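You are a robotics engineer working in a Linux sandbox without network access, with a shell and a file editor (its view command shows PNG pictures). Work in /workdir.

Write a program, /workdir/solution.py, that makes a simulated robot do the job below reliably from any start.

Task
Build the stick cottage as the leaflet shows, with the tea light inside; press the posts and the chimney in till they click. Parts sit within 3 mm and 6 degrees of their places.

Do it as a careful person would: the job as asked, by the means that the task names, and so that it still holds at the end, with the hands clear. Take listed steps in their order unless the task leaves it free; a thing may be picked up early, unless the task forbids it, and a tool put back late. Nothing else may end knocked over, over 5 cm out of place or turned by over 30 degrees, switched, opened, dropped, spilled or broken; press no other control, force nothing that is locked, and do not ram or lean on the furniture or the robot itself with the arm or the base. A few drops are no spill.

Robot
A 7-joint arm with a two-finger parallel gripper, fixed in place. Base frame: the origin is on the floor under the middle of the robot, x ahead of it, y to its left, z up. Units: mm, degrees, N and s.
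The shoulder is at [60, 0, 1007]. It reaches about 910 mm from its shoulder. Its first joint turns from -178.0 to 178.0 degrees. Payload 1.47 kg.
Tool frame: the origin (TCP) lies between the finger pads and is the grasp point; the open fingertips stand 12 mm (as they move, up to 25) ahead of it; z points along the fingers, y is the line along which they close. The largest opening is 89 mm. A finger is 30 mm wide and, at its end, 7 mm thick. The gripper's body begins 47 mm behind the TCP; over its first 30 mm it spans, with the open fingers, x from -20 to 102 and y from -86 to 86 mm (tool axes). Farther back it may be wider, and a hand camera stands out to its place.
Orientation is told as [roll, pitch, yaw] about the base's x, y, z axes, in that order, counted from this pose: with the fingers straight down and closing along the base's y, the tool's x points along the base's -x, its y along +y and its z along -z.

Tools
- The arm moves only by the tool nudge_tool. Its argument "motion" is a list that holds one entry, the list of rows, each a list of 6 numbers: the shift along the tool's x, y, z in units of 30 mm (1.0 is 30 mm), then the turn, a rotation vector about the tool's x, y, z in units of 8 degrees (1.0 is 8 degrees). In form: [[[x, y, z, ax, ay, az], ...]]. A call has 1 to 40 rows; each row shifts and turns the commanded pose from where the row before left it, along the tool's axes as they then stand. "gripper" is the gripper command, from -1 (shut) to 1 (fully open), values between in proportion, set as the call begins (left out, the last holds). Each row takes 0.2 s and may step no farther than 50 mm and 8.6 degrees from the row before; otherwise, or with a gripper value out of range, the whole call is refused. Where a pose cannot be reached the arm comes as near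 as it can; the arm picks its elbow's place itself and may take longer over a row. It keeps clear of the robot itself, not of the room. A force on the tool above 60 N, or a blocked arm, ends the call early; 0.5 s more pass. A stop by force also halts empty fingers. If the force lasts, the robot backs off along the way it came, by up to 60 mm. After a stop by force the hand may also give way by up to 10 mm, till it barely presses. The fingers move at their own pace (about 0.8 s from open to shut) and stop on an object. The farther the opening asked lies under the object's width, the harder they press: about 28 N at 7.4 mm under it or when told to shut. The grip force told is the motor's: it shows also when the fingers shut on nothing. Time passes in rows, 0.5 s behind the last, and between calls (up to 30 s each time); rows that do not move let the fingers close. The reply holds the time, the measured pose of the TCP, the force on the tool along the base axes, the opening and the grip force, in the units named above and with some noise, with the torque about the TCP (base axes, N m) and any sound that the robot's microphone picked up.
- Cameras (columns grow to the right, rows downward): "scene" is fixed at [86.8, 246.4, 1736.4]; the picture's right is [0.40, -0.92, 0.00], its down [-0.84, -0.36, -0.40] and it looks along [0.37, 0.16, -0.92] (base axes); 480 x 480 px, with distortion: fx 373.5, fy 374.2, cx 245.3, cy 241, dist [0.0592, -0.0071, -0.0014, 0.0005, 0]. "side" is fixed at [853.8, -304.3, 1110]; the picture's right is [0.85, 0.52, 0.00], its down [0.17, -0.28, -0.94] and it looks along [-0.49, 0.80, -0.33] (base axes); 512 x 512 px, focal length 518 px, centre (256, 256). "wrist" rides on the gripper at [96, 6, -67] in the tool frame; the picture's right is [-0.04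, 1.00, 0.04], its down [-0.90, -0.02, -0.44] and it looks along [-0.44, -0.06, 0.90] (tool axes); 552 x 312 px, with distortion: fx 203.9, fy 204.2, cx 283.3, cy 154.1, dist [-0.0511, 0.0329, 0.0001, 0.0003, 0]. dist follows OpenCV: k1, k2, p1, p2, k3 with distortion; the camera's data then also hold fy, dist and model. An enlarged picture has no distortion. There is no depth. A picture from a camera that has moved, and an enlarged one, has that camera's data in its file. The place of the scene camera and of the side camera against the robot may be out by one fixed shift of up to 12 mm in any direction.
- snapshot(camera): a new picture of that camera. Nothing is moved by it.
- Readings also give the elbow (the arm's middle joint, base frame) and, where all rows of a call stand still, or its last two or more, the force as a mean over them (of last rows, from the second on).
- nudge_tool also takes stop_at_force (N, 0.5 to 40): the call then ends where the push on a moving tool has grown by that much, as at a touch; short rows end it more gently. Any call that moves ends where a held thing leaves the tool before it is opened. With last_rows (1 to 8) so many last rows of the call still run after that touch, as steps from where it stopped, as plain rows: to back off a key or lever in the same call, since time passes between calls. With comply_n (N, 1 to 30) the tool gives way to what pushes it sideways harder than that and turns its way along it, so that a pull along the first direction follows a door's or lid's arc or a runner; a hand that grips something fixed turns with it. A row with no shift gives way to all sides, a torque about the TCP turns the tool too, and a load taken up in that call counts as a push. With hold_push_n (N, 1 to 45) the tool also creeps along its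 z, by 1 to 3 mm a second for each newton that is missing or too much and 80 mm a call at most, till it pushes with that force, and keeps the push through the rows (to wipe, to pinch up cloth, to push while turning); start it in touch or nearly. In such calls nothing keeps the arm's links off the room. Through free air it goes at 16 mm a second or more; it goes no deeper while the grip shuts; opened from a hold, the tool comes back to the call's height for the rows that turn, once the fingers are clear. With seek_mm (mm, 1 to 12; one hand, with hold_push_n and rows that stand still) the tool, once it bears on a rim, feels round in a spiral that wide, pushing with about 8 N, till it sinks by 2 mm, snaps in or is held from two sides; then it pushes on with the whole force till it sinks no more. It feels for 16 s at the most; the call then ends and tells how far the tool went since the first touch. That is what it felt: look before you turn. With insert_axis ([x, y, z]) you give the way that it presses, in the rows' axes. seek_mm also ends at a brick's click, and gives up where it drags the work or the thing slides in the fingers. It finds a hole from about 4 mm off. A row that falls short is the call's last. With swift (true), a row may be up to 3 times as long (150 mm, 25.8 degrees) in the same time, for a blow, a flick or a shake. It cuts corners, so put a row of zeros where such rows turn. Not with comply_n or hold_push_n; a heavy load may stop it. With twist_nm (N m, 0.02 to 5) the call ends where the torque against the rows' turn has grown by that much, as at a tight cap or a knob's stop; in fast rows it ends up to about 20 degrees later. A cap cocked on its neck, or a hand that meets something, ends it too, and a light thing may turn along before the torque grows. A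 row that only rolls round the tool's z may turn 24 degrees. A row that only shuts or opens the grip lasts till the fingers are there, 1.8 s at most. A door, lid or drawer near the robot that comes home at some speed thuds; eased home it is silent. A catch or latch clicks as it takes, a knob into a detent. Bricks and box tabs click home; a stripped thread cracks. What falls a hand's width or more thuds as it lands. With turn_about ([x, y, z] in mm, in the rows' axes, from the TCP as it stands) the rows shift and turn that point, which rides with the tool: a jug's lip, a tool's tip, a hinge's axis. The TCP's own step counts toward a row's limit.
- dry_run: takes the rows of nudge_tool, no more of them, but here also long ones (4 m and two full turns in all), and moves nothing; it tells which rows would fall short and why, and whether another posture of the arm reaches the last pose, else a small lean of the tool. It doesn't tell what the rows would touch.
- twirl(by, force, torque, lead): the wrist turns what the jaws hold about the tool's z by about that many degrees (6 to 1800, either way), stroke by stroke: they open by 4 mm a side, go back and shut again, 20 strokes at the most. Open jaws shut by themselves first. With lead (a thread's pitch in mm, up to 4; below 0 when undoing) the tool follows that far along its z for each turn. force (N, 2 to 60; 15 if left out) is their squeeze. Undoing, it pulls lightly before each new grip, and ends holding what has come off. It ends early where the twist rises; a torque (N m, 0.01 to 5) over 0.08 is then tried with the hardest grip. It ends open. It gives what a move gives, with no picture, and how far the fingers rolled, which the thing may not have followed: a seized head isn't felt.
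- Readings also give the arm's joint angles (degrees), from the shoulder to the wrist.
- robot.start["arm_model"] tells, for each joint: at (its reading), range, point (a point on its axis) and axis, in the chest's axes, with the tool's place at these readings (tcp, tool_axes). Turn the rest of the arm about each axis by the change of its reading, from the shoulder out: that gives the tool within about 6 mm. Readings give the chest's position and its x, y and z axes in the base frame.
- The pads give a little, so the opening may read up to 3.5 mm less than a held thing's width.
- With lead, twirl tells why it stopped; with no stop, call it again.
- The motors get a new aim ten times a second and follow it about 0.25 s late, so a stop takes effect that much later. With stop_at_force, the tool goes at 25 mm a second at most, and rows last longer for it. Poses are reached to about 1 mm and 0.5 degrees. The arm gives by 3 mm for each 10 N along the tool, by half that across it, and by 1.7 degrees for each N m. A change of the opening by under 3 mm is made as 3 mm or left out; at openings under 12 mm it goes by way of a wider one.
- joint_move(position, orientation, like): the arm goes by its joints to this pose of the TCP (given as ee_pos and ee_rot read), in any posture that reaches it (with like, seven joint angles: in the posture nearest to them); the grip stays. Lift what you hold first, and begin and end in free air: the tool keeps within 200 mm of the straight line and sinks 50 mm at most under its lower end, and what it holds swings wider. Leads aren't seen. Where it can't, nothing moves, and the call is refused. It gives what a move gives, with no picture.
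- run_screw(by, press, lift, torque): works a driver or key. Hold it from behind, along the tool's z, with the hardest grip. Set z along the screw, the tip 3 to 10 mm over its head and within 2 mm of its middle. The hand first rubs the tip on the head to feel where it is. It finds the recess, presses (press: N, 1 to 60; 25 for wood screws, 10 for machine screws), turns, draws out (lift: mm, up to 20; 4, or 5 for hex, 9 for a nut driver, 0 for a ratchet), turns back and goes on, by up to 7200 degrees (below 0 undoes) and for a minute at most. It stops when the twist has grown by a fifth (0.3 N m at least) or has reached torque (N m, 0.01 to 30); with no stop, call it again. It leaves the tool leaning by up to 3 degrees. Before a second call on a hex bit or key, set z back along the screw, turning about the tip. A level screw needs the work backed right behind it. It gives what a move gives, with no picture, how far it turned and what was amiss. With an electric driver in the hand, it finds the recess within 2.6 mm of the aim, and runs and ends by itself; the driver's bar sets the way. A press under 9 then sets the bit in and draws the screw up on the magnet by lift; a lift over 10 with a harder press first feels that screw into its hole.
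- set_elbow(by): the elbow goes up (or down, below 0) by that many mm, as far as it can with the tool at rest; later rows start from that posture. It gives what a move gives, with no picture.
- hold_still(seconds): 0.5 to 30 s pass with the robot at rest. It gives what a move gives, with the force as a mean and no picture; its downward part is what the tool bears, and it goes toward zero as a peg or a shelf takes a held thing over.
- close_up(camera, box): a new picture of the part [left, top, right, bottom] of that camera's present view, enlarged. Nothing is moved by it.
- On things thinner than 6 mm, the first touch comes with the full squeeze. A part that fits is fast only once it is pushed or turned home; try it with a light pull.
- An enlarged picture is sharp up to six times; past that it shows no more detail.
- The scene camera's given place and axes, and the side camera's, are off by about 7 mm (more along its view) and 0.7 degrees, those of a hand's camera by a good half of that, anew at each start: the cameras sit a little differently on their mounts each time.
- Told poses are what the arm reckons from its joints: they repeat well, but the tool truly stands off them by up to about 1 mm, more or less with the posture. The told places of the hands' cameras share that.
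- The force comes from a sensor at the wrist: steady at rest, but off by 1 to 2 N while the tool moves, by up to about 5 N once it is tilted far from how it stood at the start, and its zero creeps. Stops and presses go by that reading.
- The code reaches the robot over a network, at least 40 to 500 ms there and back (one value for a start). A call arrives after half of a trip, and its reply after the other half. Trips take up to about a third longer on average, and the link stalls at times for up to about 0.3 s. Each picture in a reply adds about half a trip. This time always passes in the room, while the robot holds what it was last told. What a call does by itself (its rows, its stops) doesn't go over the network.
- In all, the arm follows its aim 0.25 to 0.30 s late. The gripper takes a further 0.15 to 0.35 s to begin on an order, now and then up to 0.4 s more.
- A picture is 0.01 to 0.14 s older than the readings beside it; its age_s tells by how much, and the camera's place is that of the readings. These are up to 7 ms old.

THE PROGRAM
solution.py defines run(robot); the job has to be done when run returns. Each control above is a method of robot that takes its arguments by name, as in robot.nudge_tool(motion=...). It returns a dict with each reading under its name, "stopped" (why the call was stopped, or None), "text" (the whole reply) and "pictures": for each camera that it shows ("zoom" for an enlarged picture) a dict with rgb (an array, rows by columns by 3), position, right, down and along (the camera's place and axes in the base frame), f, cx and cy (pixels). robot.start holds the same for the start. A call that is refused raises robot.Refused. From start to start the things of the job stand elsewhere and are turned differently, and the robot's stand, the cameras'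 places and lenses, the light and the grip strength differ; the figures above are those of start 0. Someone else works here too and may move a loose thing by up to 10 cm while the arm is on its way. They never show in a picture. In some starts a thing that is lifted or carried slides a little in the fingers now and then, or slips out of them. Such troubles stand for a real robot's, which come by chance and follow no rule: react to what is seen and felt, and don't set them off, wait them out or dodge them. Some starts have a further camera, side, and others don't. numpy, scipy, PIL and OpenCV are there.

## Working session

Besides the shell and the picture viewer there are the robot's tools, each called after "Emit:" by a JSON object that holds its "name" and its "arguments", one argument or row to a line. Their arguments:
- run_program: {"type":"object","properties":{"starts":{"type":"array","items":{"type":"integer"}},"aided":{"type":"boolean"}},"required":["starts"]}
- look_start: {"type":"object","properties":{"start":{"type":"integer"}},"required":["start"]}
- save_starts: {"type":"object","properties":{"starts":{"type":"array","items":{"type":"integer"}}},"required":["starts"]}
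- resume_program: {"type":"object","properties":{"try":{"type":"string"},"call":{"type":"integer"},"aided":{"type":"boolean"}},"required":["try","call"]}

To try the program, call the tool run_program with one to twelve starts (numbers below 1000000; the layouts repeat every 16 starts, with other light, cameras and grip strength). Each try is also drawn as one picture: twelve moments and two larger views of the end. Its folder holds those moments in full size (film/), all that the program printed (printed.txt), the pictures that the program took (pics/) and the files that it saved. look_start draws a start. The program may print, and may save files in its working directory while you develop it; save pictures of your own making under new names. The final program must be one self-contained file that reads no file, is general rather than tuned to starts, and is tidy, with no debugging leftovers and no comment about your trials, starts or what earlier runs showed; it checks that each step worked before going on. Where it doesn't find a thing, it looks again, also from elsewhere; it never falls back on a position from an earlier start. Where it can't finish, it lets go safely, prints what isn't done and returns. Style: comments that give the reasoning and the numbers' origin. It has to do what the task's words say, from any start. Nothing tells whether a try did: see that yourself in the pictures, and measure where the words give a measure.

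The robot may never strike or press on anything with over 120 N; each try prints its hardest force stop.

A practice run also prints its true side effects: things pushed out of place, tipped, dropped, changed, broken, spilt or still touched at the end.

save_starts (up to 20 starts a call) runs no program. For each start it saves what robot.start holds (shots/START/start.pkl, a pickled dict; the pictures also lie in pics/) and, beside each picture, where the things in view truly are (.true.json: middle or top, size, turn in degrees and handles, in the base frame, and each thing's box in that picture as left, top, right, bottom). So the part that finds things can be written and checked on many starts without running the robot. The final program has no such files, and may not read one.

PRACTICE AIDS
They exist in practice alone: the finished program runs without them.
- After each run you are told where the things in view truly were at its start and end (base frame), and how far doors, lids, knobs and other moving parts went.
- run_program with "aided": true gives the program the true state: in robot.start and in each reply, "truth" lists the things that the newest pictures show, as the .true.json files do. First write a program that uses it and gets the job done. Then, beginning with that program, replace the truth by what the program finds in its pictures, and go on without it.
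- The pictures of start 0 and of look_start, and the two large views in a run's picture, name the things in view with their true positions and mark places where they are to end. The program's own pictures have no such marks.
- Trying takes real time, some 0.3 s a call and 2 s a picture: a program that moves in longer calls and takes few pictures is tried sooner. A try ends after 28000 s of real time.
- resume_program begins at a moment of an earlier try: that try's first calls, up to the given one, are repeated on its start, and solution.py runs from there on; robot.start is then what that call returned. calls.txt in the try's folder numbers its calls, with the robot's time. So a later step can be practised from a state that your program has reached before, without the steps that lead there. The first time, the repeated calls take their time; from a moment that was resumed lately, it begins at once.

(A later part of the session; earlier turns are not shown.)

```bash
cd /workdir && cat src/10_geometry.py src/15_debug.py src/20_models.py src/25_kinds.py
```

```text
import itertools
from contextlib import suppress
from dataclasses import dataclass
from functools import cached_property, lru_cache

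import cv2
import numpy as np
from scipy.optimize import least_squares
from scipy.spatial import ConvexHull, cKDTree
from scipy.spatial.transform import Rotation

# ----------------------------------------------------------------------------
# Geometry. Poses are 4 x 4 matrices; lengths are in mm, angles in degrees.
# ----------------------------------------------------------------------------

EX, EY, UP = np.eye(3)
inv, norm = np.linalg.inv, np.linalg.norm


def unit(v):
    v = np.asarray(v, float)
    return v / np.maximum(norm(v, axis=-1, keepdims=True), 1e-12)


def pose(position=(0, 0, 0), axes=np.eye(3)):
    T = np.eye(4)
    T[:3, :3], T[:3, 3] = axes, position
    return T


def shift(x, y, z):
    return pose((x, y, z))


def turn(x, y, z):
    """The pure rotation with this rotation vector."""
    return pose(axes=cv2.Rodrigues(np.radians([float(x), y, z]))[0])


def rotvec(T):
    return Rotation.from_matrix(T[:3, :3]).as_rotvec(degrees=True)


def apply(T, points):
    return np.asarray(points, float) @ T[:3, :3].T + T[:3, 3]


def nudged(T, step):
    """T shifted by step[:3] and turned about its origin by step[3:], both in the outer axes."""
    return pose(T[:3, 3] + step[:3], (turn(*step[3:]) @ T)[:3, :3])


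def offset(A, B):
    """The step for which nudged(A, step) is B."""
    return np.r_[B[:3, 3] - A[:3, 3], rotvec(B[:3, :3] @ A[:3, :3].T)]


def gap(A, B):
    """Distance and angle between two poses."""
    step = offset(A, B)
    return norm(step[:3]), norm(step[3:])


def angle(a, b):
    return np.degrees(np.arccos(np.clip(unit(a) @ unit(b), -1, 1)))


def heading(v):
    return np.degrees(np.arctan2(v[1], v[0]))


def raised(T, height):
    return shift(0, 0, height) @ T


def between(points, low, high):
    """Those of the points that lie in the box with these corners."""
    return points[cv2.inRange(points[None], low, high)[0] > 0] if len(points) else points


def box(x, y, z):
    """A box's corners. Each argument is a (low, high) span or a half size."""
    return np.array(list(itertools.product(*[(-a, a) if np.isscalar(a) else a for a in (x, y, z)])), float)


def lathe(*rings, sides=24):
    """Corners of a round body about z from (radius, height) pairs."""
    a = np.arange(sides) * 2 * np.pi / sides
    return np.vstack([np.c_[r * np.cos(a), r * np.sin(a), np.full(sides, float(z))] for r, z in rings])


def oblong(x, y, z):
    """A level rectangle, anticlockwise, from its half sizes and height."""
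    return np.array([[-x, -y, z], [x, -y, z], [x, y, z], [-x, y, z]], float)


class Shape:
    """A rigid thing: convex solids (colour, corners) and the rims of its dark holes and grooves
    (colour around the hole, corners running anticlockwise as seen from outside)."""

    def __init__(self, solids, rims=(), scale=1.0):
        self.solids = [np.asarray(corners, float) * scale for _, corners in solids]
        self.colours = np.array([colour for colour, _ in solids])
        self.corners = np.vstack(self.solids)
        self.hull = self.corners[ConvexHull(self.corners).vertices]
        self.low, self.high = self.corners.min(0), self.corners.max(0)
        self.middle = (self.low + self.high) / 2
        self.radius = norm(self.corners - self.middle, axis=1).max()
        planes, edges, self.triangles = [], [], []
        for colour, corners in zip(self.colours, self.solids):
            hull = ConvexHull(corners)
            faces, face = np.unique(hull.equations.round(4) + 0.0, axis=0, return_inverse=True)
            planes.append(faces)
            self.triangles.extend(corners[hull.simplices])
            for i, k in itertools.product(range(len(face)), range(3)):
                j = hull.neighbors[i, k]
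                if i < j and face[i] != face[j]:
                    a, b = corners[np.delete(hull.simplices[i], k)]
                    edges.append((a, b, faces[face[i], :3], faces[face[j], :3], colour, False))
        for colour, rim in rims:
            rim = rim * scale
            normal = unit(np.cross(rim[1] - rim[0], rim[2] - rim[1]))
            for a, b in zip(rim, np.roll(rim, -1, 0)):
                edges.append((a, b, normal, unit(np.cross(normal, b - a)), colour, True))
        self.planes = np.vstack(planes)
        self.first_plane = np.cumsum([0] + [len(p) for p in planes[:-1]])
        self.edges = [np.array(column) for column in zip(*edges)]

    def depth(self, points):
        """How far the points lie outside (negative: inside); a lower bound near corners."""
        heights = points @ self.planes[:, :3].T + self.planes[:, 3]
        return np.maximum.reduceat(heights, self.first_plane, axis=1).min(1)

    def cast(self, eye, rays):
        """Distance to the first hit of each ray (inf for none) and the colour there."""
        rate = rays @ self.planes[:, :3].T
        rate[np.abs(rate) < 1e-9] = 1e-9
        t = -(self.planes[:, :3] @ eye + self.planes[:, 3]) / rate
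        enter = np.maximum.reduceat(np.where(rate < 0, t, 0), self.first_plane, axis=1)
        leave = np.minimum.reduceat(np.where(rate > 0, t, np.inf), self.first_plane, axis=1)
        enter[enter >= leave] = np.inf
        return enter.min(1), self.colours[enter.argmin(1)]

    @cached_property
    def skin(self):
        """Points some 4 mm apart all over the surface, for clearance checks."""
        points = [self.corners]
        for a, b, c in self.triangles:
            n = int(max(norm(b - a), norm(c - a), norm(c - b)) / 3) + 1
            i, j = np.triu_indices(n + 1)
            points.append(a + np.outer(i / n, b - a) + np.outer(1 - j / n, c - a))
        points = np.vstack(points)
        return np.vstack([points[np.unique(np.floor(points / 4), axis=0, return_index=True)[1]], self.hull])


import time, pickle, traceback
np.set_printoptions(suppress=True, linewidth=250, precision=2)
_LOG = None
_N = [0, time.time()]
def note(*a):
    if _LOG is None:
        if globals().get('VERBOSE'): print(*a)
    else:
        _LOG.write(' '.join(('%.2f' % x) if isinstance(x, float) else str(x) for x in a) + '\n'); _LOG.flush()
_USUAL = {'stopped','text','time_s','ee_pos','ee_rot','wrist_force','ft_torque','width','gripper_force','joint angles','elbow',"joints allow a turn about the tool's z of",'chest position','chest axes','truth','pictures','mean force','arm_model'}
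def note_reply(arm, r):
    note('      .%d t%.0f/%.0f' % (getattr(arm.robot,'n',0), r['time_s'], time.time() - _N[1]), r['ee_pos'], r['ee_rot'], 'F', arm.force.round(1), 'w', r['width'], 'q', [int(v) for v in r['joint angles']], (r['stopped'] or '')[:150], {k: v for k, v in r.items() if k not in _USUAL and not k.startswith('stopped')} or '')
def note_picture(arm, r):
    p = dict(r['pictures']['zoom'])
    if _LOG is not None:
        p['rgb'] = cv2.imencode('.jpg', np.ascontiguousarray(p['rgb']), [1, 97, cv2.IMWRITE_JPEG_SAMPLING_FACTOR, cv2.IMWRITE_JPEG_SAMPLING_FACTOR_444])[1]
        keep('pic', n=_N[0], pic=p, tool=arm.tool, w=arm.opening, C=arm.correction, B=arm.balance, truth=r.get('truth'))
        note('      pic', _N[0]); _N[0] += 1
def keep(what, **k):
    if _LOG is not None:
        with open('log.pkl', 'ab') as f: pickle.dump(dict(k, what=what, at=_N[0]), f)
class Counted:
    def __init__(s, r):
        global _LOG
        _LOG = open('log.txt', 'w')
        s._r = r; s.n = 0; s.start = r.start; s.Refused = r.Refused
    def __getattr__(s, k):
        s.n += 1
        return getattr(s._r, k)


import builtins
def print(*a, **k):
    if _LOG is None or 'trying again' not in str(a[0]): builtins.print(*([str(a[0])[:90]] if _LOG else a), **k)
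# ----------------------------------------------------------------------------
# The kit and the hand. Sizes were measured on enlarged pictures and hold for a
# baseboard of 190 x 220; the whole kit is scaled by the baseboard that is seen.
# ----------------------------------------------------------------------------

SOCKETS = [(-60, 88), (60, 88), (-60, -32), (60, -32)]
RECESS = (0, 28)
SLOTS = [(-52, -92), (52, -92)]


def baseboard_shape(scale):
    """Origin: the middle of the top; y runs from the garden path to the back."""
    rims = [oblong(5.3, 5.3, 0) + (*at, 0) for at in SOCKETS] + [oblong(30.6, 2.6, 0) + (*at, 0) for at in SLOTS]
    rims.append(lathe((19, 0)) + (*RECESS, 0))
    return Shape([("wood", box(95, 110, (-16, -12))), ("green", box(95, 110, (-12, 0))),
                  ("wood", box(13, (-110, -37), (-1, 0.1)))], [("green", rim) for rim in rims], scale)


def holders_shape(scale):
    """The holders on the grey kit board (880 x 320 x 9). Origin: the middle of the board's top."""
    wood = [box(6, span, (0, 20)) + (x + end, y, 0) for x in (-350, -200) for y in (0, 110)
            for end in (-48, 48) for span in ((-9.6, -1.6), (1.6, 9.6))]
    wood += [box(12, 12, (0, 12)) + (x, -115, 0) for x in (-346, -284, -222, -160)]
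    wood += [box(36, 9, (0, 10)) + (365, y, 0) for y in (-90, 10)]
    wood += [box(5, 30, (0, 6)) + (x, 20, 0) for x in (-100.5, 100.5)]
    wood += [box(30, 5, (0, 6)) + (0, y, 0) for y in (-95.5, 135.5)]
    wood.append(lathe((10, 0), (10, 12), sides=12) + (245, -105, 0))
    return Shape([("wood", corners) for corners in wood], scale=scale)


def post_shape(scale):
    """Origin: the shoulder above the tenon. A groove runs up each side and opens out at the top."""
    solids = [("wood", box(8, 8, (0, 78))),
              ("wood", np.vstack([oblong(3.8, 3.8, -11), box(5, 5, (-8.6, 0))])),
              ("wood", lathe((2.6, 78), (1.8, 89), (0.9, 93), sides=10))]
    prong = np.vstack([box((1.5, 8), (1.5, 8), (78, 78)), box((3.8, 8), (3.8, 8), (84, 84))])
    groove = np.array([[8, -1.5, 4], [8, 1.5, 4], [8, 1.5, 78], [8, -1.5, 78]])
    quarters = [turn(0, 0, a) for a in (0, 90, 180, 270)]
    return Shape(solids + [("wood", apply(Q, prong)) for Q in quarters],
                 [("wood", apply(Q, groove)) for Q in quarters], scale)


def slab(profile, thickness):
    """An (x, z) profile given a thickness along y."""
    return np.array([(x, y, z) for x, z in profile for y in (-thickness / 2, thickness / 2)], float)


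def arc(x, z, radius, start, points=7):
    return [(x + radius * np.cos(a), z + radius * np.sin(a)) for a in np.radians(np.linspace(0, 180, points) + start)]


def stick(row):
    """A round-ended craft stick, 113.2 x 13.2 x 2.4, lying along x in that row of a stack."""
    z = 13.2 * (row + 0.5)
    return slab(arc(50, z, 6.6, -90) + arc(-50, z, 6.6, 90), 2.4)


def panel_shape(colour, scale):
    """Origin: the middle of the lower edge. Six round-ended sticks and two battens; both faces are alike."""
    solids = [(colour, stick(row)) for row in range(6)]
    solids += [(colour, box((x - 3, x + 3), 2.6, (1, 78.2))) for x in (-36, 36)]
    if colour == "yellow":
        solids.append(("brown", slab([(-15, 0), (15, 0)] + arc(0, 42, 15, 0), 6)))
    if colour == "teal":
        solids.append(("white", box(18.7, 2.2, (20.9, 58.3))))
    return Shape(solids, scale=scale)


def roof_shape(scale):
    """Origin: the middle of the underside; the ridge runs along y."""
    solids = [("wood", box(76, 70, (0, 3))), ("yellow", slab([(-75, 3), (75, 3), (0, 55.5)], 108)),
              ("brown", box(7, 56, (52, 71)))]
    slope = shift(76, 0, 3) @ turn(0, -55, 0) @ shift(1.1, 0, 0) @ turn(0, 0, 90)
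    solids += [("red", apply(slope, stick(row)) * (side, 1, 1)) for row in range(7) for side in (-1, 1)]
    rims = [("wood", lathe((3, 3), sides=12) + (x, y, 0)) for x in (-60, 60) for y in (-60, 60)]
    return Shape(solids, rims + [("brown", lathe((3.3, 71), sides=12))], scale)


def chimney_shape(scale):
    """Origin: the shoulder above the peg."""
    return Shape([("orange", lathe((8, 0), (8, 22))), ("orange", lathe((9.5, 21), (9.5, 25))),
                  ("wood", lathe((1.5, -9), (3, -6), (3, 0), sides=12))], scale=scale)


def light_shape(scale):
    """Origin: the middle of the underside."""
    return Shape([("white", lathe((16.5, 0), (17.5, 1), (17.5, 19), (16.5, 20))),
                  ("wood", lathe((2.5, 20), (4.5, 26), (3, 33), (0.7, 38), sides=12))], scale=scale)


def fence_shape(scale):
    """Origin: the middle of the lower edge. Four pickets on a bevelled foot, and a rail."""
    solids = [("white", np.vstack([oblong(29, 1, 0), box(30, 2, (2.5, 15))])), ("white", box(30, 2, (29.5, 33.5)))]
    solids += [("white", slab([(x - 5, 14), (x + 5, 14)] + arc(x, 42, 5, 0), 2.4)) for x in (-24, -8, 8, 24)]
    return Shape(solids, scale=scale)


def fingertip(opening):
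    """How far the fingertips stand ahead of the TCP: they swing on links of 55 mm."""
    return np.sqrt(55 ** 2 - (opening / 2 - 9) ** 2) - 30


def finger_boxes(opening):
    """Pad, its backing, its joint and two steps of the outer link, for both fingers (tool frame)."""
    y, tip = opening / 2, fingertip(opening)
    one = [box(15.5, (y, y + 6.5), (tip - 40, tip)), box(8, (y + 6, y + 13.5), (tip - 45, tip - 8)),
           box(15, (y + 3, y + 17), (tip - 75, tip - 39)), box(9, (y + 13, y + 27), (tip - 75, tip - 44)),
           box(9, (y + 25, y + 51 - y / 5), (min(-75, tip - 105), tip - 54))]
    return one + [corners * (1, -1, 1) for corners in one]


# The rest of the hand: the housing (two steps), the block on its back, the camera, its stalk (two steps), the wrist.
HAND_BODY = [box(28, 51, (-85, -47)), box(37, 51, (-150, -85)), box((-56, -30), 18, (-122, -77)),
             box((70, 112), 19, (-104, -61)), box((35, 62), 7, (-130, -100)), box((60, 85), 7, (-115, -85)),
             box(45, 52, (-290, -150))]


@lru_cache(maxsize=32)
def finger_shape(opening):
    return Shape([("black", corners) for corners in finger_boxes(opening)])


@lru_cache(maxsize=32)
def hand_boxes(opening):
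    """Middles and half sizes of the hand's boxes, and points along their edges (tool frame)."""
    boxes = np.array(finger_boxes(opening) + HAND_BODY)
    middles, halves = boxes.mean(1), np.ptp(boxes, axis=1) / 2
    grid = np.array(list(itertools.product((-1, -0.5, 0, 0.5, 1), repeat=3)))
    edges = grid[np.sum(np.abs(grid) == 1, axis=1) >= 2]
    return middles, halves, (middles[:, None] + halves[:, None] * edges).reshape(-1, 3)


# ----------------------------------------------------------------------------
# How each kind of part can lie, be held and go in.
# ----------------------------------------------------------------------------


@dataclass
class Grip:
    """A way to hold a part. The hand may come from any side round the closing axis."""
    anchor: tuple     # the point that should lie between the pads
    axis: np.ndarray  # the fingers close along this
    width: float
    bite: float       # how far the fingertips should pass the anchor
    least: float      # how far within a pad's edges the anchor has to lie at least
    cost: float = 0.0
    askew: int = 0    # a thin part turns to the pads as they close, from this many degrees off


@dataclass
class Kind:
    colour: str       # the paint by which it is spotted
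    folds: int        # it looks the same at so many turns about its z
    rests: list       # how else than upright it can lie on a level top
    steady: list      # the ways in which it may be put down there; with none, it is leant on a post
    holders: list     # its poses in the kit board's holders
    grips: list
    entry: float      # how far it goes into its seat
    crown: tuple      # the height at which, and the opening with which, the fingertips can press on it
    clicks: bool = False
    wobble: int = 0   # by how many degrees it can tip between the shut pads
    body: tuple = ()  # the span of z over which it looks the same end for end, if that is most of it

    @cached_property
    def spins(self):
        return [turn(0, 0, 360 * i / self.folds) for i in range(self.folds)]


ROUND = 24
UPRIGHT, ON_SIDE, ON_HEAD = np.eye(4), turn(90, 0, 0), turn(180, 0, 0)
POST = Kind("wood", 4, rests=[ON_SIDE], steady=[ON_SIDE],
            holders=[shift(x, -115, 13) for x in (-160, -222, -284, -346)],
            grips=[*(Grip((0, 0, z), EY, 16, 14, 2, cost=(70 - z) / 5) for z in range(70, 0, -15)),
                   Grip((0, 0, -7), EY, 10, 3, 2, cost=20)],   # by the tenon
            entry=11, crown=(84, 6), clicks=True, body=(4, 80))
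LIGHT = Kind("white", ROUND, rests=[ON_SIDE, turn(136, 0, 0)], steady=[UPRIGHT, ON_SIDE], holders=[],
             grips=[Grip((0, 0, 16), EY, 35, 6, 1), Grip((0, 0, 5), EY, 35, 6, 1, cost=10)],
             entry=8, crown=(20, 16), body=(-1, 21))
ROOF = Kind("red", 2, rests=[turn(102, 0, 0), turn(0, 138, 0), ON_HEAD], steady=[UPRIGHT, turn(102, 0, 0)], holders=[],
            grips=[Grip((0, 0, 64), EX, 14, 5, 1), Grip((0, 40, 64), EX, 14, 5, 1, cost=15),   # by the ridge
                   *(Grip((x, 63, 1.5), UP, 3, 5, 2, cost=25, askew=12) for x in (-35, 0, 35))],   # by the deck's rim
            entry=9, crown=(71, 0))
CHIMNEY = Kind("orange", ROUND, rests=[turn(85, 0, 0), ON_HEAD], steady=[turn(85, 0, 0)], holders=[],
               grips=[Grip((0, 0, 21), EY, 19, 12, 2), Grip((0, 0, 8), EY, 16, 5, 2, cost=15),   # by the cap, by the shaft
                      Grip((0, 0, 8), UP, 34, 6, 3, cost=30)],   # end to end
               entry=9, crown=(25, 0), clicks=True, wobble=12)
FENCE = Kind("white", 2, rests=[ON_SIDE], steady=[ON_SIDE], holders=[shift(365, y, 0) for y in (-90, 10)],
             grips=[Grip((0, 0, 33), EY, 4, 8, 2, askew=12),
                    Grip((0, 0, 32), EX, 60, 8, 1, cost=30, askew=18), Grip((0, 0, 9), EX, 60, 8, 1, cost=35, askew=18),   # end to end
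                    Grip((22, 0, 9), EY, 4, 8, 2, cost=20, askew=24)],
             entry=12, crown=(47, 12))


def panel_kind(colour):
    return Kind(colour, 2, rests=[ON_SIDE], steady=[], holders=[shift(x, y, 0) for x in (-200, -350) for y in (0, 110)],
                grips=[Grip((0, 0, 71), EY, 2.4, 10, 4, askew=24),   # over the window or door, where the faces are flat
                       *(Grip((36, 0, z), EY, 5.2, 8, 4, cost=15, askew=24) for z in (69, 10)),   # on a batten
                       *(Grip((x, 0, 39.6), UP, 79.2, 5, 1, cost=30 + x, askew=24) for x in (0, 20, 40))],   # edge to edge
                entry=84, crown=(79.2, 0))
```

```bash
cd /workdir && cat src/30_vision.py src/40_arm.py
```

```text
# ----------------------------------------------------------------------------
# Pictures, and fitting shapes to the edges in them.
# ----------------------------------------------------------------------------

# Hue (degrees) and saturation spans of the kit's paints, generous for changes of light.
PAINTS = {"green": (85, 160, 0.25, 1.1), "teal": (168, 203, 0.35, 1.1), "pink": (315, 358, 0.35, 1.1),
          "red": (346, 375, 0.55, 1.1), "orange": (11, 35, 0.6, 1.1), "yellow": (36, 60, 0.6, 1.1),
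          "wood": (24, 50, 0.22, 0.64), "brown": (10, 35, 0.42, 0.76)}


def ramp(x, zero, one):
    return np.clip((x - zero) / (one - zero), 0, 1)


def likeness(rgb, colour):
    """How much each pixel looks like that paint, from 0 to 1."""
    hue, sat, value = cv2.split(cv2.cvtColor(rgb, cv2.COLOR_RGB2HSV))
    if colour == "white":
        blue = (rgb[..., 2] - rgb[..., 0]) / (value + 1)   # 0.1 on the grey kit board
        return ramp(sat, 0.2, 0.1) * ramp(blue, 0.075, 0.045) * ramp(value, 50, 70)
    low, high, pale, deep = PAINTS[colour]
    away = np.abs(hue - (low + high) / 2)
    return (ramp(np.minimum(away, 360 - away) - (high - low) / 2, 3, -3) * ramp(value, 12, 28)
            * ramp(sat, pale - 0.05, pale + 0.05) * ramp(sat, deep + 0.05, deep - 0.05))


class View:
    """An enlarged picture (free of distortion) with its camera's place."""

    def __init__(self, picture, correction=np.eye(4), balance=1.0, hand=()):
        rgb = np.minimum(np.asarray(picture["rgb"]) * balance, 255 * np.min(balance))   # burnt-out white stays white
        self.image = cv2.GaussianBlur(np.uint16(rgb * 64), (0, 0), 0.7)   # in 64ths: half the memory of floats
        axes = np.array([picture["right"], picture["down"], picture["along"]], float).T
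        self.told = pose(picture["position"], Rotation.from_matrix(axes).as_matrix())
        self.camera = self.told @ correction
        self.f = picture["f"]
        self.centre = np.array([picture["cx"], picture["cy"]]) - 0.5   # told from the first pixel's corner
        self.size = np.array(self.image.shape[1::-1])
        self.hand = list(hand)   # (shape, pose) of what rides on the arm and may hide things

    @property
    def eye(self):
        return self.camera[:3, 3]

    @property
    def matrix(self):
        return np.c_[self.f * EX, self.f * EY, [*self.centre, 1]] @ inv(self.camera)[:3]

    def project(self, points):
        local = (points - self.eye) @ self.camera[:3, :3]
        return self.f * local[..., :2] / np.maximum(local[..., 2:], 1) + self.centre

    def rays(self, pixels):
        flat = (np.atleast_2d(pixels) - self.centre) / self.f
        return unit(np.c_[flat, np.ones(len(flat))] @ self.camera[:3, :3].T)

    def on_level(self, pixels, z):
        rays = self.rays(pixels)
        return self.eye + rays * (z - self.eye[2]) / np.minimum(rays[:, 2:], -1e-3)

    def holds(self, pixels, margin=0):
        return np.all((pixels >= margin) & (pixels <= self.size - 1 - margin), axis=-1)

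    def grain(self, point):
        """The size of a pixel at that point, in mm."""
        return norm(point - self.eye) / self.f

    def silhouette(self, things, colour=None):
        """The pixels that these (shape, pose) cover, or cover in that paint. A shape's later solids hide its earlier ones."""
        covered = np.zeros(self.image.shape[:2], np.uint8)
        for shape, T in things:
            if colour is None or colour in shape.colours:
                image = np.zeros_like(covered)
                for paint, corners in zip(shape.colours, (apply(T, solid) for solid in shape.solids)):
                    if np.min((corners - self.eye) @ self.camera[:3, 2]) > 5:
                        hull = cv2.convexHull(self.project(corners).round().astype(np.int32))
                        cv2.fillConvexPoly(image, hull, int(colour in (None, paint)))
                covered |= image
        return covered > 0

    def rgb(self, pixels=None):
        """The colours at a 2-D array of pixel positions, or all over."""
        return np.float32(self.image if pixels is None else sample(self.image, pixels)) / 64


def sample(image, pixels):
    """Interpolated values at a 2-D array of pixel positions."""
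    pieces = np.array_split(np.float32(pixels), len(pixels) // 30000 + 1)   # remap takes 32767 rows at most
    return np.concatenate([cv2.remap(image, p, None, cv2.INTER_LINEAR, borderMode=cv2.BORDER_REPLICATE) for p in pieces])


def first_hits(things, eye, points):
    """Along the sight lines to the points: distance, colour and index of the first thing met."""
    rays = unit(points - eye)
    nearest, colour, which = np.full(len(rays), np.inf), np.full(len(rays), "", "U8"), np.full(len(rays), -1)
    for i, (shape, T) in enumerate(things):
        near = np.flatnonzero(norm(np.cross(rays, apply(T, shape.middle) - eye), axis=1) <= shape.radius)
        if len(near):
            t, c = shape.cast(apply(inv(T), eye), rays[near] @ T[:3, :3])
            won = t < nearest[near]
            nearest[near[won]], colour[near[won]], which[near[won]] = t[won], c[won], i
    return nearest, colour, which


@dataclass
class Outline:
    """Points on a shape's edges that show in a view."""
    points: np.ndarray    # in the shape's frame
    normals: np.ndarray   # in the picture, pointing off the material
    colours: np.ndarray
    rims: np.ndarray


def outline(view, shape, T, others=(), spacing=5):
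    """Where the shape should show against another colour, and its holes' rims."""
    a, b, n1, n2, colours, rims = shape.edges
    eye = apply(inv(T), view.eye)
    facing1, facing2 = (np.sum(n * unit(eye - a), axis=1) for n in (n1, n2))
    shown = np.flatnonzero(np.where(rims, facing1 > 0.25, facing1 * facing2 < 0))
    lengths = np.minimum(norm(view.project(apply(T, a[shown])) - view.project(apply(T, b[shown])), axis=1), 2000)
    ends = np.cumsum(lengths)
    marks = np.arange(spacing / 2, ends[-1], spacing)
    k = np.searchsorted(ends, marks)
    e = shown[k]
    local = b[e] + (a[e] - b[e]) * ((ends[k] - marks) / lengths[k])[:, None]
    inside = view.holds(view.project(apply(T, local)), 3)
    local, e = local[inside], e[inside]
    out = unit(np.cross(b[e] - a[e], local - eye))
    out *= np.sign(np.sum(out * np.where(rims[e, None], n2[e], n1[e] + n2[e]), axis=1))[:, None]
    points, out = apply(T, local), out @ T[:3, :3].T
    distance = norm(points - view.eye, axis=1)
    aside = out * (1.5 * distance / view.f)[:, None]   # a pixel and a half
    things = [(shape, T), *others, *view.hand]
    _, within, owner = first_hits(things, view.eye, points - aside / 2)
    reach, beyond, _ = first_hits(things, view.eye, points + aside)
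    clear = first_hits(things, view.eye, points + aside / 30)[0] > distance - 0.5
    keep = clear & (owner == 0) & (within == colours[e]) & (rims[e] | (beyond != colours[e])) & (reach > distance - 6)
    normals = unit((out @ view.camera[:3, :3])[:, :2])
    return Outline(local[keep], normals[keep], colours[e][keep], rims[e][keep])


def find_edges(view, line, T, reach):
    """For each outline point the likeliest edge within reach (pixels) across it, and how good it is."""
    start = view.project(apply(T, line.points))
    steps = np.arange(-np.ceil(reach) - 2, np.ceil(reach) + 2.1, 0.5)
    probes = start[:, None] + steps[:, None] * line.normals[:, None]
    rgb = view.rgb(probes)
    change = np.gradient(rgb, 0.5, axis=1)
    slope = np.where(line.rims[:, None], np.maximum(-change[..., 1], 0) * 1.5, norm(change, axis=2))
    like = np.zeros(slope.shape)
    for colour in set(line.colours):
        rows = line.colours == colour
        like[rows] = likeness(rgb[rows], colour)
    mid, before, after = slope[:, 4:-4], slope[:, 3:-5], slope[:, 5:-3]
    contrast = mid / (rgb[:, 4:-4].max(2) + 30)
    # The paint has to show just inside the edge and, except at a rim, to end there.
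    paint = np.maximum(like[:, :-8], like[:, 2:-6]) * (1 - np.where(line.rims, 0, 0.75)[:, None] * like[:, 8:])
    quality = ((mid >= before) & (mid > after)) * ramp(contrast, 0.015, 0.07) * (0.1 + 0.9 * paint)
    best = (quality * (1 + contrast) * (1 - 0.5 * (steps[4:-4] / np.ceil(reach)) ** 2)).argmax(1)
    rows = np.arange(len(best))
    m, lo, hi = mid[rows, best], before[rows, best], after[rows, best]
    along = steps[4:-4][best] + np.clip(0.25 * (hi - lo) / np.maximum(2 * m - lo - hi, 1e-6), -0.25, 0.25)
    return start + along[:, None] * line.normals, quality[rows, best]


def belied(view, shape, T, others):
    """Whether the view should show the shape at that pose and doesn't."""
    line = outline(view, shape, T, others)
    if len(line.points) < 20:
        return False
    quality = find_edges(view, line, T, max(2.5, 1 / view.grain(apply(T, shape.middle))))[1]
    note('   shown', float(np.mean(quality > 0.3)))  #DBG
    return np.mean(quality > 0.3) < 0.3


def fit(shape, T, views, others=(), slack=(5, 5, 5, 5, 5, 5), reaches=(4, 2, 1, 0.6), axes=np.eye(3)):
    """Move the shape until its outline lies on the edges in all views.

    slack is how far, along and about the given axes, the pose may be expected to lie from the first
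    guess, and reaches are the search distances in mm, round by round. Gives
    the pose and the share of the outline that has a fitting edge within 0.4 mm or a pixel."""
    prior = T
    springs = np.kron(np.eye(2), axes) / slack
    stiffness = springs @ springs.T
    share = 0.0
    for reach in reaches:
        seen = []
        for view in views:
            grain = view.grain(apply(T, shape.middle))
            line = outline(view, shape, T, others, spacing=max(3, shape.radius / grain / 35))
            if len(line.points) > 5:
                seen.append((view, line, grain, *find_edges(view, line, T, max(2.5, reach / grain))))
        if not seen:
            return T, 0.0
        for softness in (0.6, 0.4, 0.25, 0.25):
            normal, push = stiffness.copy(), -stiffness @ offset(prior, T)
            good = total = 0
            for view, line, grain, found, quality in seen:
                points = apply(T, line.points)
                pixels = view.project(points)
                miss = np.sum((found - pixels) * line.normals, axis=1) * grain
                depth = (points - view.eye) @ view.camera[:3, 2]
                pull = np.c_[line.normals * view.f, -np.sum(line.normals * (pixels - view.centre), axis=1)]
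                pull = pull * (grain / depth)[:, None] @ view.camera[:3, :3].T
                J = np.c_[pull, np.radians(np.cross(points - T[:3, 3], pull))]
                # Neighbouring points err alike, so each counts as if it were good to 0.7 mm only.
                weight = quality / (1 + (miss / max(softness * reach, 0.5 * grain)) ** 2) ** 2 / 0.7 ** 2
                normal += J.T @ (J * weight[:, None])
                push += J.T @ (weight * miss)
                good += np.sum(np.minimum(2 * quality, 1) * (np.abs(miss) < max(0.4, grain)))
                total += len(miss)
            T, share = nudged(T, np.linalg.solve(normal, push)), good / (total + 15)
    return T, share


def slide_on_pads(view, shape, tool, in_hand, others):
    """The shift and turn in the plane of the pads (tool frame) that best explains where a held part shows.

    The camera lies in that plane, so only the short edges that cross it tell anything, and they leave a slide
    along the line of sight open. All slides are tried, and of those that fit about as well the least is taken."""
    line = outline(view, shape, tool @ in_hand, others, spacing=1.5)
    points = apply(in_hand, line.points)
    way = unit(view.project(apply(tool, points + EX)) - view.project(apply(tool, points)))
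    telling = np.flatnonzero(np.abs(np.sum(way * line.normals, axis=1)) > 0.6)
    telling = telling[~line.rims[telling]][::len(telling) // 120 + 1]
    steps = np.arange(-9, 9.1, 0.5)
    shifts = np.array([(x, 0, z) for x in steps for z in steps])
    on_pads, best, highest = shift(0, 0, 16), np.eye(4), -np.inf
    for by in (0, *np.outer((1, -1), (0.7, 1.4, 2.1, 3, 4, 5, 6, 8, 10, 13)).ravel()):
        turned, evidence = on_pads @ turn(0, by, 0) @ inv(on_pads), np.zeros(len(shifts))
        for colour in set(line.colours[telling]):
            rows = telling[line.colours[telling] == colour]
            pixels = cv2.perspectiveTransform(apply(turned, points[rows]) + shifts[:, None], view.matrix @ tool)
            deep, within, inner, outer, beyond = (view.rgb(pixels + k * line.normals[rows]) for k in (-13, -4, -2, 2, 4))
            contrast = norm(inner - outer, axis=2) / (norm(inner + outer, axis=2) / 2 + 30)
            # A face that gleams looks grey; then the paint has to show farther in.
            gleam = ramp(within.min(2) / (within.max(2) + 1), 0.6, 0.75) * likeness(deep, colour)
            paint = np.maximum(likeness(within, colour), 0.85 * gleam) * (1 - 0.75 * likeness(beyond, colour))
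            evidence += np.sum(contrast / (contrast + 0.08) * (0.25 + 0.75 * paint), axis=1) / (len(telling) + 5)
        merit = evidence - 0.02 * norm(shifts, axis=1) - 0.05 * abs(by) ** 0.7
        if merit.max() > highest:
            best, highest = pose(shifts[merit.argmax()]) @ turned, merit.max()
    note('   evidence', float(highest))  #DBG
    return best


def see_hold(view, part, tool, in_hand, others):
    """How a held part lies in the tool frame: first how it has tipped toward either pad, then how it has slid."""
    hinge, top = unit(np.cross(EY, in_hand[:3, 2])), pose(apply(in_hand, part.shape.high * UP))
    fits = []
    for by in range(-part.kind.wobble, part.kind.wobble + 1, 3):
        guess = tool @ top @ turn(*hinge * by) @ inv(top) @ in_hand
        T, share = fit(part.shape, guess, [view], others, (0.05, 0.5, 0.05, 1.5, 0.05, 1.5), (2, 1, 0.6), tool[:3, :3])
        fits.append((share - 0.012 * abs(by), inv(tool) @ T))
    in_hand = max(fits, key=lambda found: found[0])[1]
    return slide_on_pads(view, part.shape, tool, in_hand, others) @ in_hand


# ----------------------------------------------------------------------------
# The arm: its kinematics, and the robot's controls in terms of poses.
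# ----------------------------------------------------------------------------

HAND_DOWN = np.diag([-1.0, 1, -1])   # the tool's axes at zero roll, pitch and yaw
FULL_OPENING = 89.0
ROW_UNITS = np.array([30, 30, 30, 8, 8, 8.0])
MOST_ROWS = 40
ARM_LENGTH = 642.0   # from the shoulder to the wrist's pivot, with the elbow 4 degrees from where the arm gives up


class Mishap(Exception):
    """Something went otherwise than planned; the step in hand has to be thought over."""


class NoWay(Mishap):
    """The arm can't get where it should without touching something."""


class Hopeless(Exception):
    """Trying again won't help."""


def hand_facing(azimuth):
    """The tool's axes with the fingers straight down and the camera's side toward that azimuth."""
    return turn(0, 0, azimuth + 180)[:3, :3] @ HAND_DOWN


def line_to(start, goal, step=35.0, angle_step=7.0):
    """Poses along the straight way, one for each row."""
    whole = offset(start, goal)
    n = int(max(norm(whole[:3]) / step, norm(whole[3:]) / angle_step)) + 1
    return [nudged(start, whole * (i + 1) / n) for i in range(n)]


class Arm:
    def __init__(self, robot):
        self.robot = robot
        start, model = robot.start, robot.start["arm_model"]
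        self.chest = pose(start["chest position"], np.array(start["chest axes"]).T)
        self.zero, self.pivots, self.hinges = (np.array(model[k], float) for k in ("at", "point", "axis"))
        self.zero_tool = pose(model["tcp"], np.array(model["tool_axes"]).T)
        self.shoulder = apply(self.chest, self.pivots[0])
        self.limits = np.array(model["range"], float) + (8, -8)   # room for corrections
        self.limits[3, 0] = 35   # the elbow is straight at 23 degrees, and the arm gives up some 11 before
        self.clicked = False   # set by any click that the microphone picks up
        self.held, self.in_hand = None, None   # the part in the fingers and its pose in the tool frame
        self.read(start)
        self.aim = self.tool   # the commanded pose, from which rows are counted
        self.free_force = self.force   # the last reading with the hand touching nothing
        self.lens = start["pictures"]["wrist"]
        self.mount = inv(self.tool) @ View(self.lens).told
        self.correction = np.eye(4)   # from the wrist camera's told place to its true one
        self.balance = np.ones(3)     # gains that take out its colour cast

    def read(self, reply):
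        self.tool = pose(reply["ee_pos"], Rotation.from_euler("xyz", reply["ee_rot"], True).as_matrix() @ HAND_DOWN)
        self.joints = np.array(reply["joint angles"], float)
        self.force = np.array(reply.get("mean force", reply["wrist_force"]), float)
        self.opening = float(reply["width"])
        self.stopped = reply["stopped"]
        self.listen(reply)
        note_reply(self, reply)  #DBG

    def listen(self, reply):
        self.clicked |= any(sound in str(reply.get("heard")) for sound in ("snap", "click"))

    def chain(self, joints):
        """The tool's pose, and each joint's place and axis, at these joint angles."""
        T, places, axes = self.chest, [], []
        for pivot, hinge, by in zip(self.pivots, self.hinges, np.radians(joints - self.zero)):
            places.append(T[:3, :3] @ pivot + T[:3, 3])
            axes.append(T[:3, :3] @ hinge)
            R = cv2.Rodrigues(hinge * by)[0]
            T = T @ pose(pivot - R @ pivot, R)
        return T @ self.zero_tool, np.array(places), np.array(axes)

    def wrist(self, T):
        """From the shoulder to the point on the tool's axis that lies 76 mm beside the wrist's pivot."""
        return T[..., :3, 3] - 247 * T[..., :3, 2] - self.shoulder

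    def stretch(self, T):
        """The least distance from the shoulder to the wrist's pivot."""
        wrist, axis = self.wrist(T), T[..., :3, 2]
        return np.hypot(np.sum(wrist * axis, axis=-1), norm(np.cross(wrist, axis), axis=-1) - 76)

    def reaches(self, T):
        return (norm(self.wrist(T), axis=-1) > 260) & (self.stretch(T) < ARM_LENGTH + 4)

    def eased(self, T, in_hand):
        """The pose, leant toward the shoulder by as little as brings it within reach. The foot of the part
        in the hand, or else the fingertips, stay in place."""
        centre = apply(T, (0, 0, 25) if in_hand is None else in_hand[:3, 3])
        for _ in range(8):
            if (excess := self.stretch(T) - ARM_LENGTH) < 0.1:
                break
            lever = self.shoulder + self.wrist(T) - centre
            lean = unit(np.cross(lever, self.shoulder - centre)) * min(np.degrees(excess / norm(lever)), 3)
            T = pose(centre) @ turn(*lean) @ pose(-centre) @ T
        return T

    def posture(self, T):
        """Joint angles with the elbow up that give this pose, or None."""
        for forearm_roll in (0, 80, -80) if self.reaches(T) else ():
            q = np.array([heading(self.wrist(T)), 20, 0, 90, forearm_roll, 60, 0.0])
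            q[6] = heading((inv(self.chain(q)[0]) @ T)[:3, 0])
            for _ in range(35):
                now, places, axes = self.chain(q)
                miss = offset(now, T)
                if norm(miss[:3]) < 0.3 and norm(miss[3:]) < 0.1:
                    q[[4, 6]] = (q[[4, 6]] + 180) % 360 - 180
                    if np.all((q >= self.limits[:, 0]) & (q <= self.limits[:, 1])) and abs(q[4]) < 135:
                        return q
                    break
                # A degree of turn counts as 4 mm. The upper arm's roll stays at zero: that is elbow up.
                J = np.c_[np.radians(np.cross(axes, now[:3, 3] - places)), 4 * axes].T * (np.arange(7) != 2)
                step = J.T @ np.linalg.solve(J @ J.T + 0.02 * np.eye(6), miss * (1, 1, 1, 4, 4, 4))
                q += step * min(1, 25 / np.abs(step).max())
                q[3] = max(q[3], 30)
        return None

    def rows(self, poses):
        rows, last = [], self.aim
        for T in poses:
            step = inv(last) @ T
            rows.append((np.r_[step[:3, 3], rotvec(step)] / ROW_UNITS).tolist())
            last = T
        return rows

    def dry_run(self, poses):
        sparse = [self.eased(T, self.in_hand) for T in poses[::-1][::len(poses) // MOST_ROWS + 1][::-1]]
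        text = self.robot.dry_run(motion=[self.rows(sparse)])["text"]
        note('   dry:', text[:200]) if 'short' in text else None  #DBG
        return text

    def can_follow(self, poses):
        return "would fall short: row" not in self.dry_run(poses)

    def can_assume(self, T):
        """Whether some posture gives this pose without the arm meeting the robot's body."""
        verdict = self.dry_run([T])
        return "would fall short: row" not in verdict or "another posture" in verdict

    def follow(self, poses, rest=1, opening=None, touch=None, loaded=False, **extra):
        """Run through the poses. Gives True if a touch of that many newtons, as asked for, ended the move."""
        if opening is not None:
            extra["gripper"] = float(np.clip(2 * opening / FULL_OPENING - 1, -1, 1))
        if touch is not None:
            extra["stop_at_force"] = float(touch)
        poses = [self.eased(T, self.in_hand) for T in poses + poses[-1:] * rest]
        for first in range(0, len(poses), MOST_ROWS):
            batch, before = poses[first:first + MOST_ROWS], self.force
            self.read(self.robot.nudge_tool(motion=[self.rows(batch)], **extra))
            # Counting the next rows from the measured pose makes up for this move's small miss.
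            # Under load the arm stands off its aim by design, and that must not be made up for.
            self.aim = batch[-1] if loaded and not self.stopped else self.tool
            if touch is not None and "as much as was asked" in (self.stopped or ""):
                return True
            distance, turned = gap(batch[-1], self.tool)
            if self.stopped:
                raise Mishap(self.stopped)
            if not loaded and (distance > 7 or turned > 3):
                if norm(self.force - before) > 9:   # something holds it back: take the load off
                    self.aim = batch[-1]
                    self.move(self.tool, loaded=True)
                raise Mishap("the arm fell short of its aim")
        return False

    def move(self, goal, step=35.0, **how):
        return self.follow(line_to(self.aim, goal, step), **how)

    def poise(self, goal):
        """Come to rest at a pose near by in free air, to some tenths of a millimetre."""
        goal = self.eased(goal, self.in_hand)
        for _ in range(3):
            self.move(goal, step=8, rest=2)
            distance, turned = gap(goal, self.tool)
            if distance < 0.6 and turned < 0.4:
                break
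        self.free_force = self.force

    def set_opening(self, opening):
        # The fingers begin up to 0.75 s late and take 0.8 s for the whole way; a call lasts 0.5 s past its rows.
        self.follow([self.aim], rest=2 + int(abs(opening - self.opening) / 20), opening=opening)

    def push(self, limit, lowest):
        """From a light touch, push straight down in small steps until a click, that force or that height
        of the TCP; then ease off. Gives True if the force was reached."""
        start, zero, drift = self.tool, self.free_force, np.zeros(3)
        outward = unit((start[:3, 3] - self.shoulder) * (1, 1, 0))
        for _ in range(25):
            force = self.force - zero
            if force[2] > limit or self.clicked or self.tool[2, 3] < lowest:
                break
            # The arm gives by 1 mm for 1.8 N, and as it bends the hand tips and wanders outward by a quarter
            # of that, which drags the kit along. So lean against that, and follow what sideways force is left.
            aside = np.clip(force, -8, 8) * (1, 1, 0)
            drift += 0.03 * aside
            down = np.clip((limit + 1 - force[2]) / 1.8, 1, 3.5 if force[2] > 2 else 2)
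            step = drift + 0.15 * aside - down * (UP + 0.2 * outward * (force[2] > 2))
            self.follow([nudged(self.aim, np.r_[step, offset(self.tool, start)[3:]])], rest=2, loaded=True)
        reached = self.force[2] - zero[2] > limit
        self.move(self.tool, step=8)
        return reached

    def raise_elbow(self):
        """The elbow drifts sideways from move to move, and all plans take it to be up."""
        if abs(self.joints[2]) > 20:
            self.read(self.robot.set_elbow(by=400))
            self.aim = self.tool

    def swing(self, goal, posture):
        """Go by the joints, in free air."""
        angles = Rotation.from_matrix(goal[:3, :3] @ HAND_DOWN).as_euler("xyz", True)
        try:
            self.read(self.robot.joint_move(position=goal[:3, 3].tolist(), orientation=angles.tolist(),
                                            like=posture.tolist()))
        except self.robot.Refused as refusal:
            raise NoWay(str(refusal)) from refusal
        self.aim = self.tool
        if self.stopped:
            raise Mishap(self.stopped)

    def enlarge(self, low=(0, 0), high=(1, 1)):
        """A new wrist picture of the part between these shares of the whole view's width and height."""
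        size = np.tile(self.lens["rgb"].shape[1::-1], 2)
        reply = self.robot.close_up(camera="wrist", box=[int(round(v)) for v in np.r_[low, high] * size])
        self.listen(reply)
        note_picture(self, reply)  #DBG
        fingers = [(finger_shape(round(self.opening)), self.tool)]
        return View(reply["pictures"]["zoom"], self.correction, self.balance, fingers)

    def look(self, points, margin=8.0):
        """A wrist picture enlarged on these points, with a margin in mm."""
        size = np.array(self.lens["rgb"].shape[1::-1], float)
        local = apply(inv(self.tool @ self.mount @ self.correction), points)
        flat = np.clip(local[:, :2] / np.maximum(local[:, 2:], 20), -1.5, 1.5)
        r2 = np.sum(flat ** 2, axis=1, keepdims=True)
        k1, k2 = self.lens.get("dist", (0, 0))[:2]
        pixels = self.lens["f"] * flat * (1 + k1 * r2 + k2 * r2 ** 2) + (self.lens["cx"], self.lens["cy"])
        pad = margin * self.lens["f"] / max(local[:, 2].mean(), 50)
        low, high = np.clip((pixels.min(0) - pad) / size, 0, 1), np.clip((pixels.max(0) + pad) / size, 0, 1)
        half = max(*(high - low), 1 / 6) / 2   # sharp up to six times
        middle = np.clip((low + high) / 2, half, 1 - half)
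        return self.enlarge(middle - half, middle + half)

    def tiles(self):
        """Most of the view as four enlarged pictures: in the plain one thin parts lose their colour."""
        return [self.enlarge((x, y), (x + 0.43, y + 0.43)) for x in (0.08, 0.49) for y in (0, 0.4)]
```

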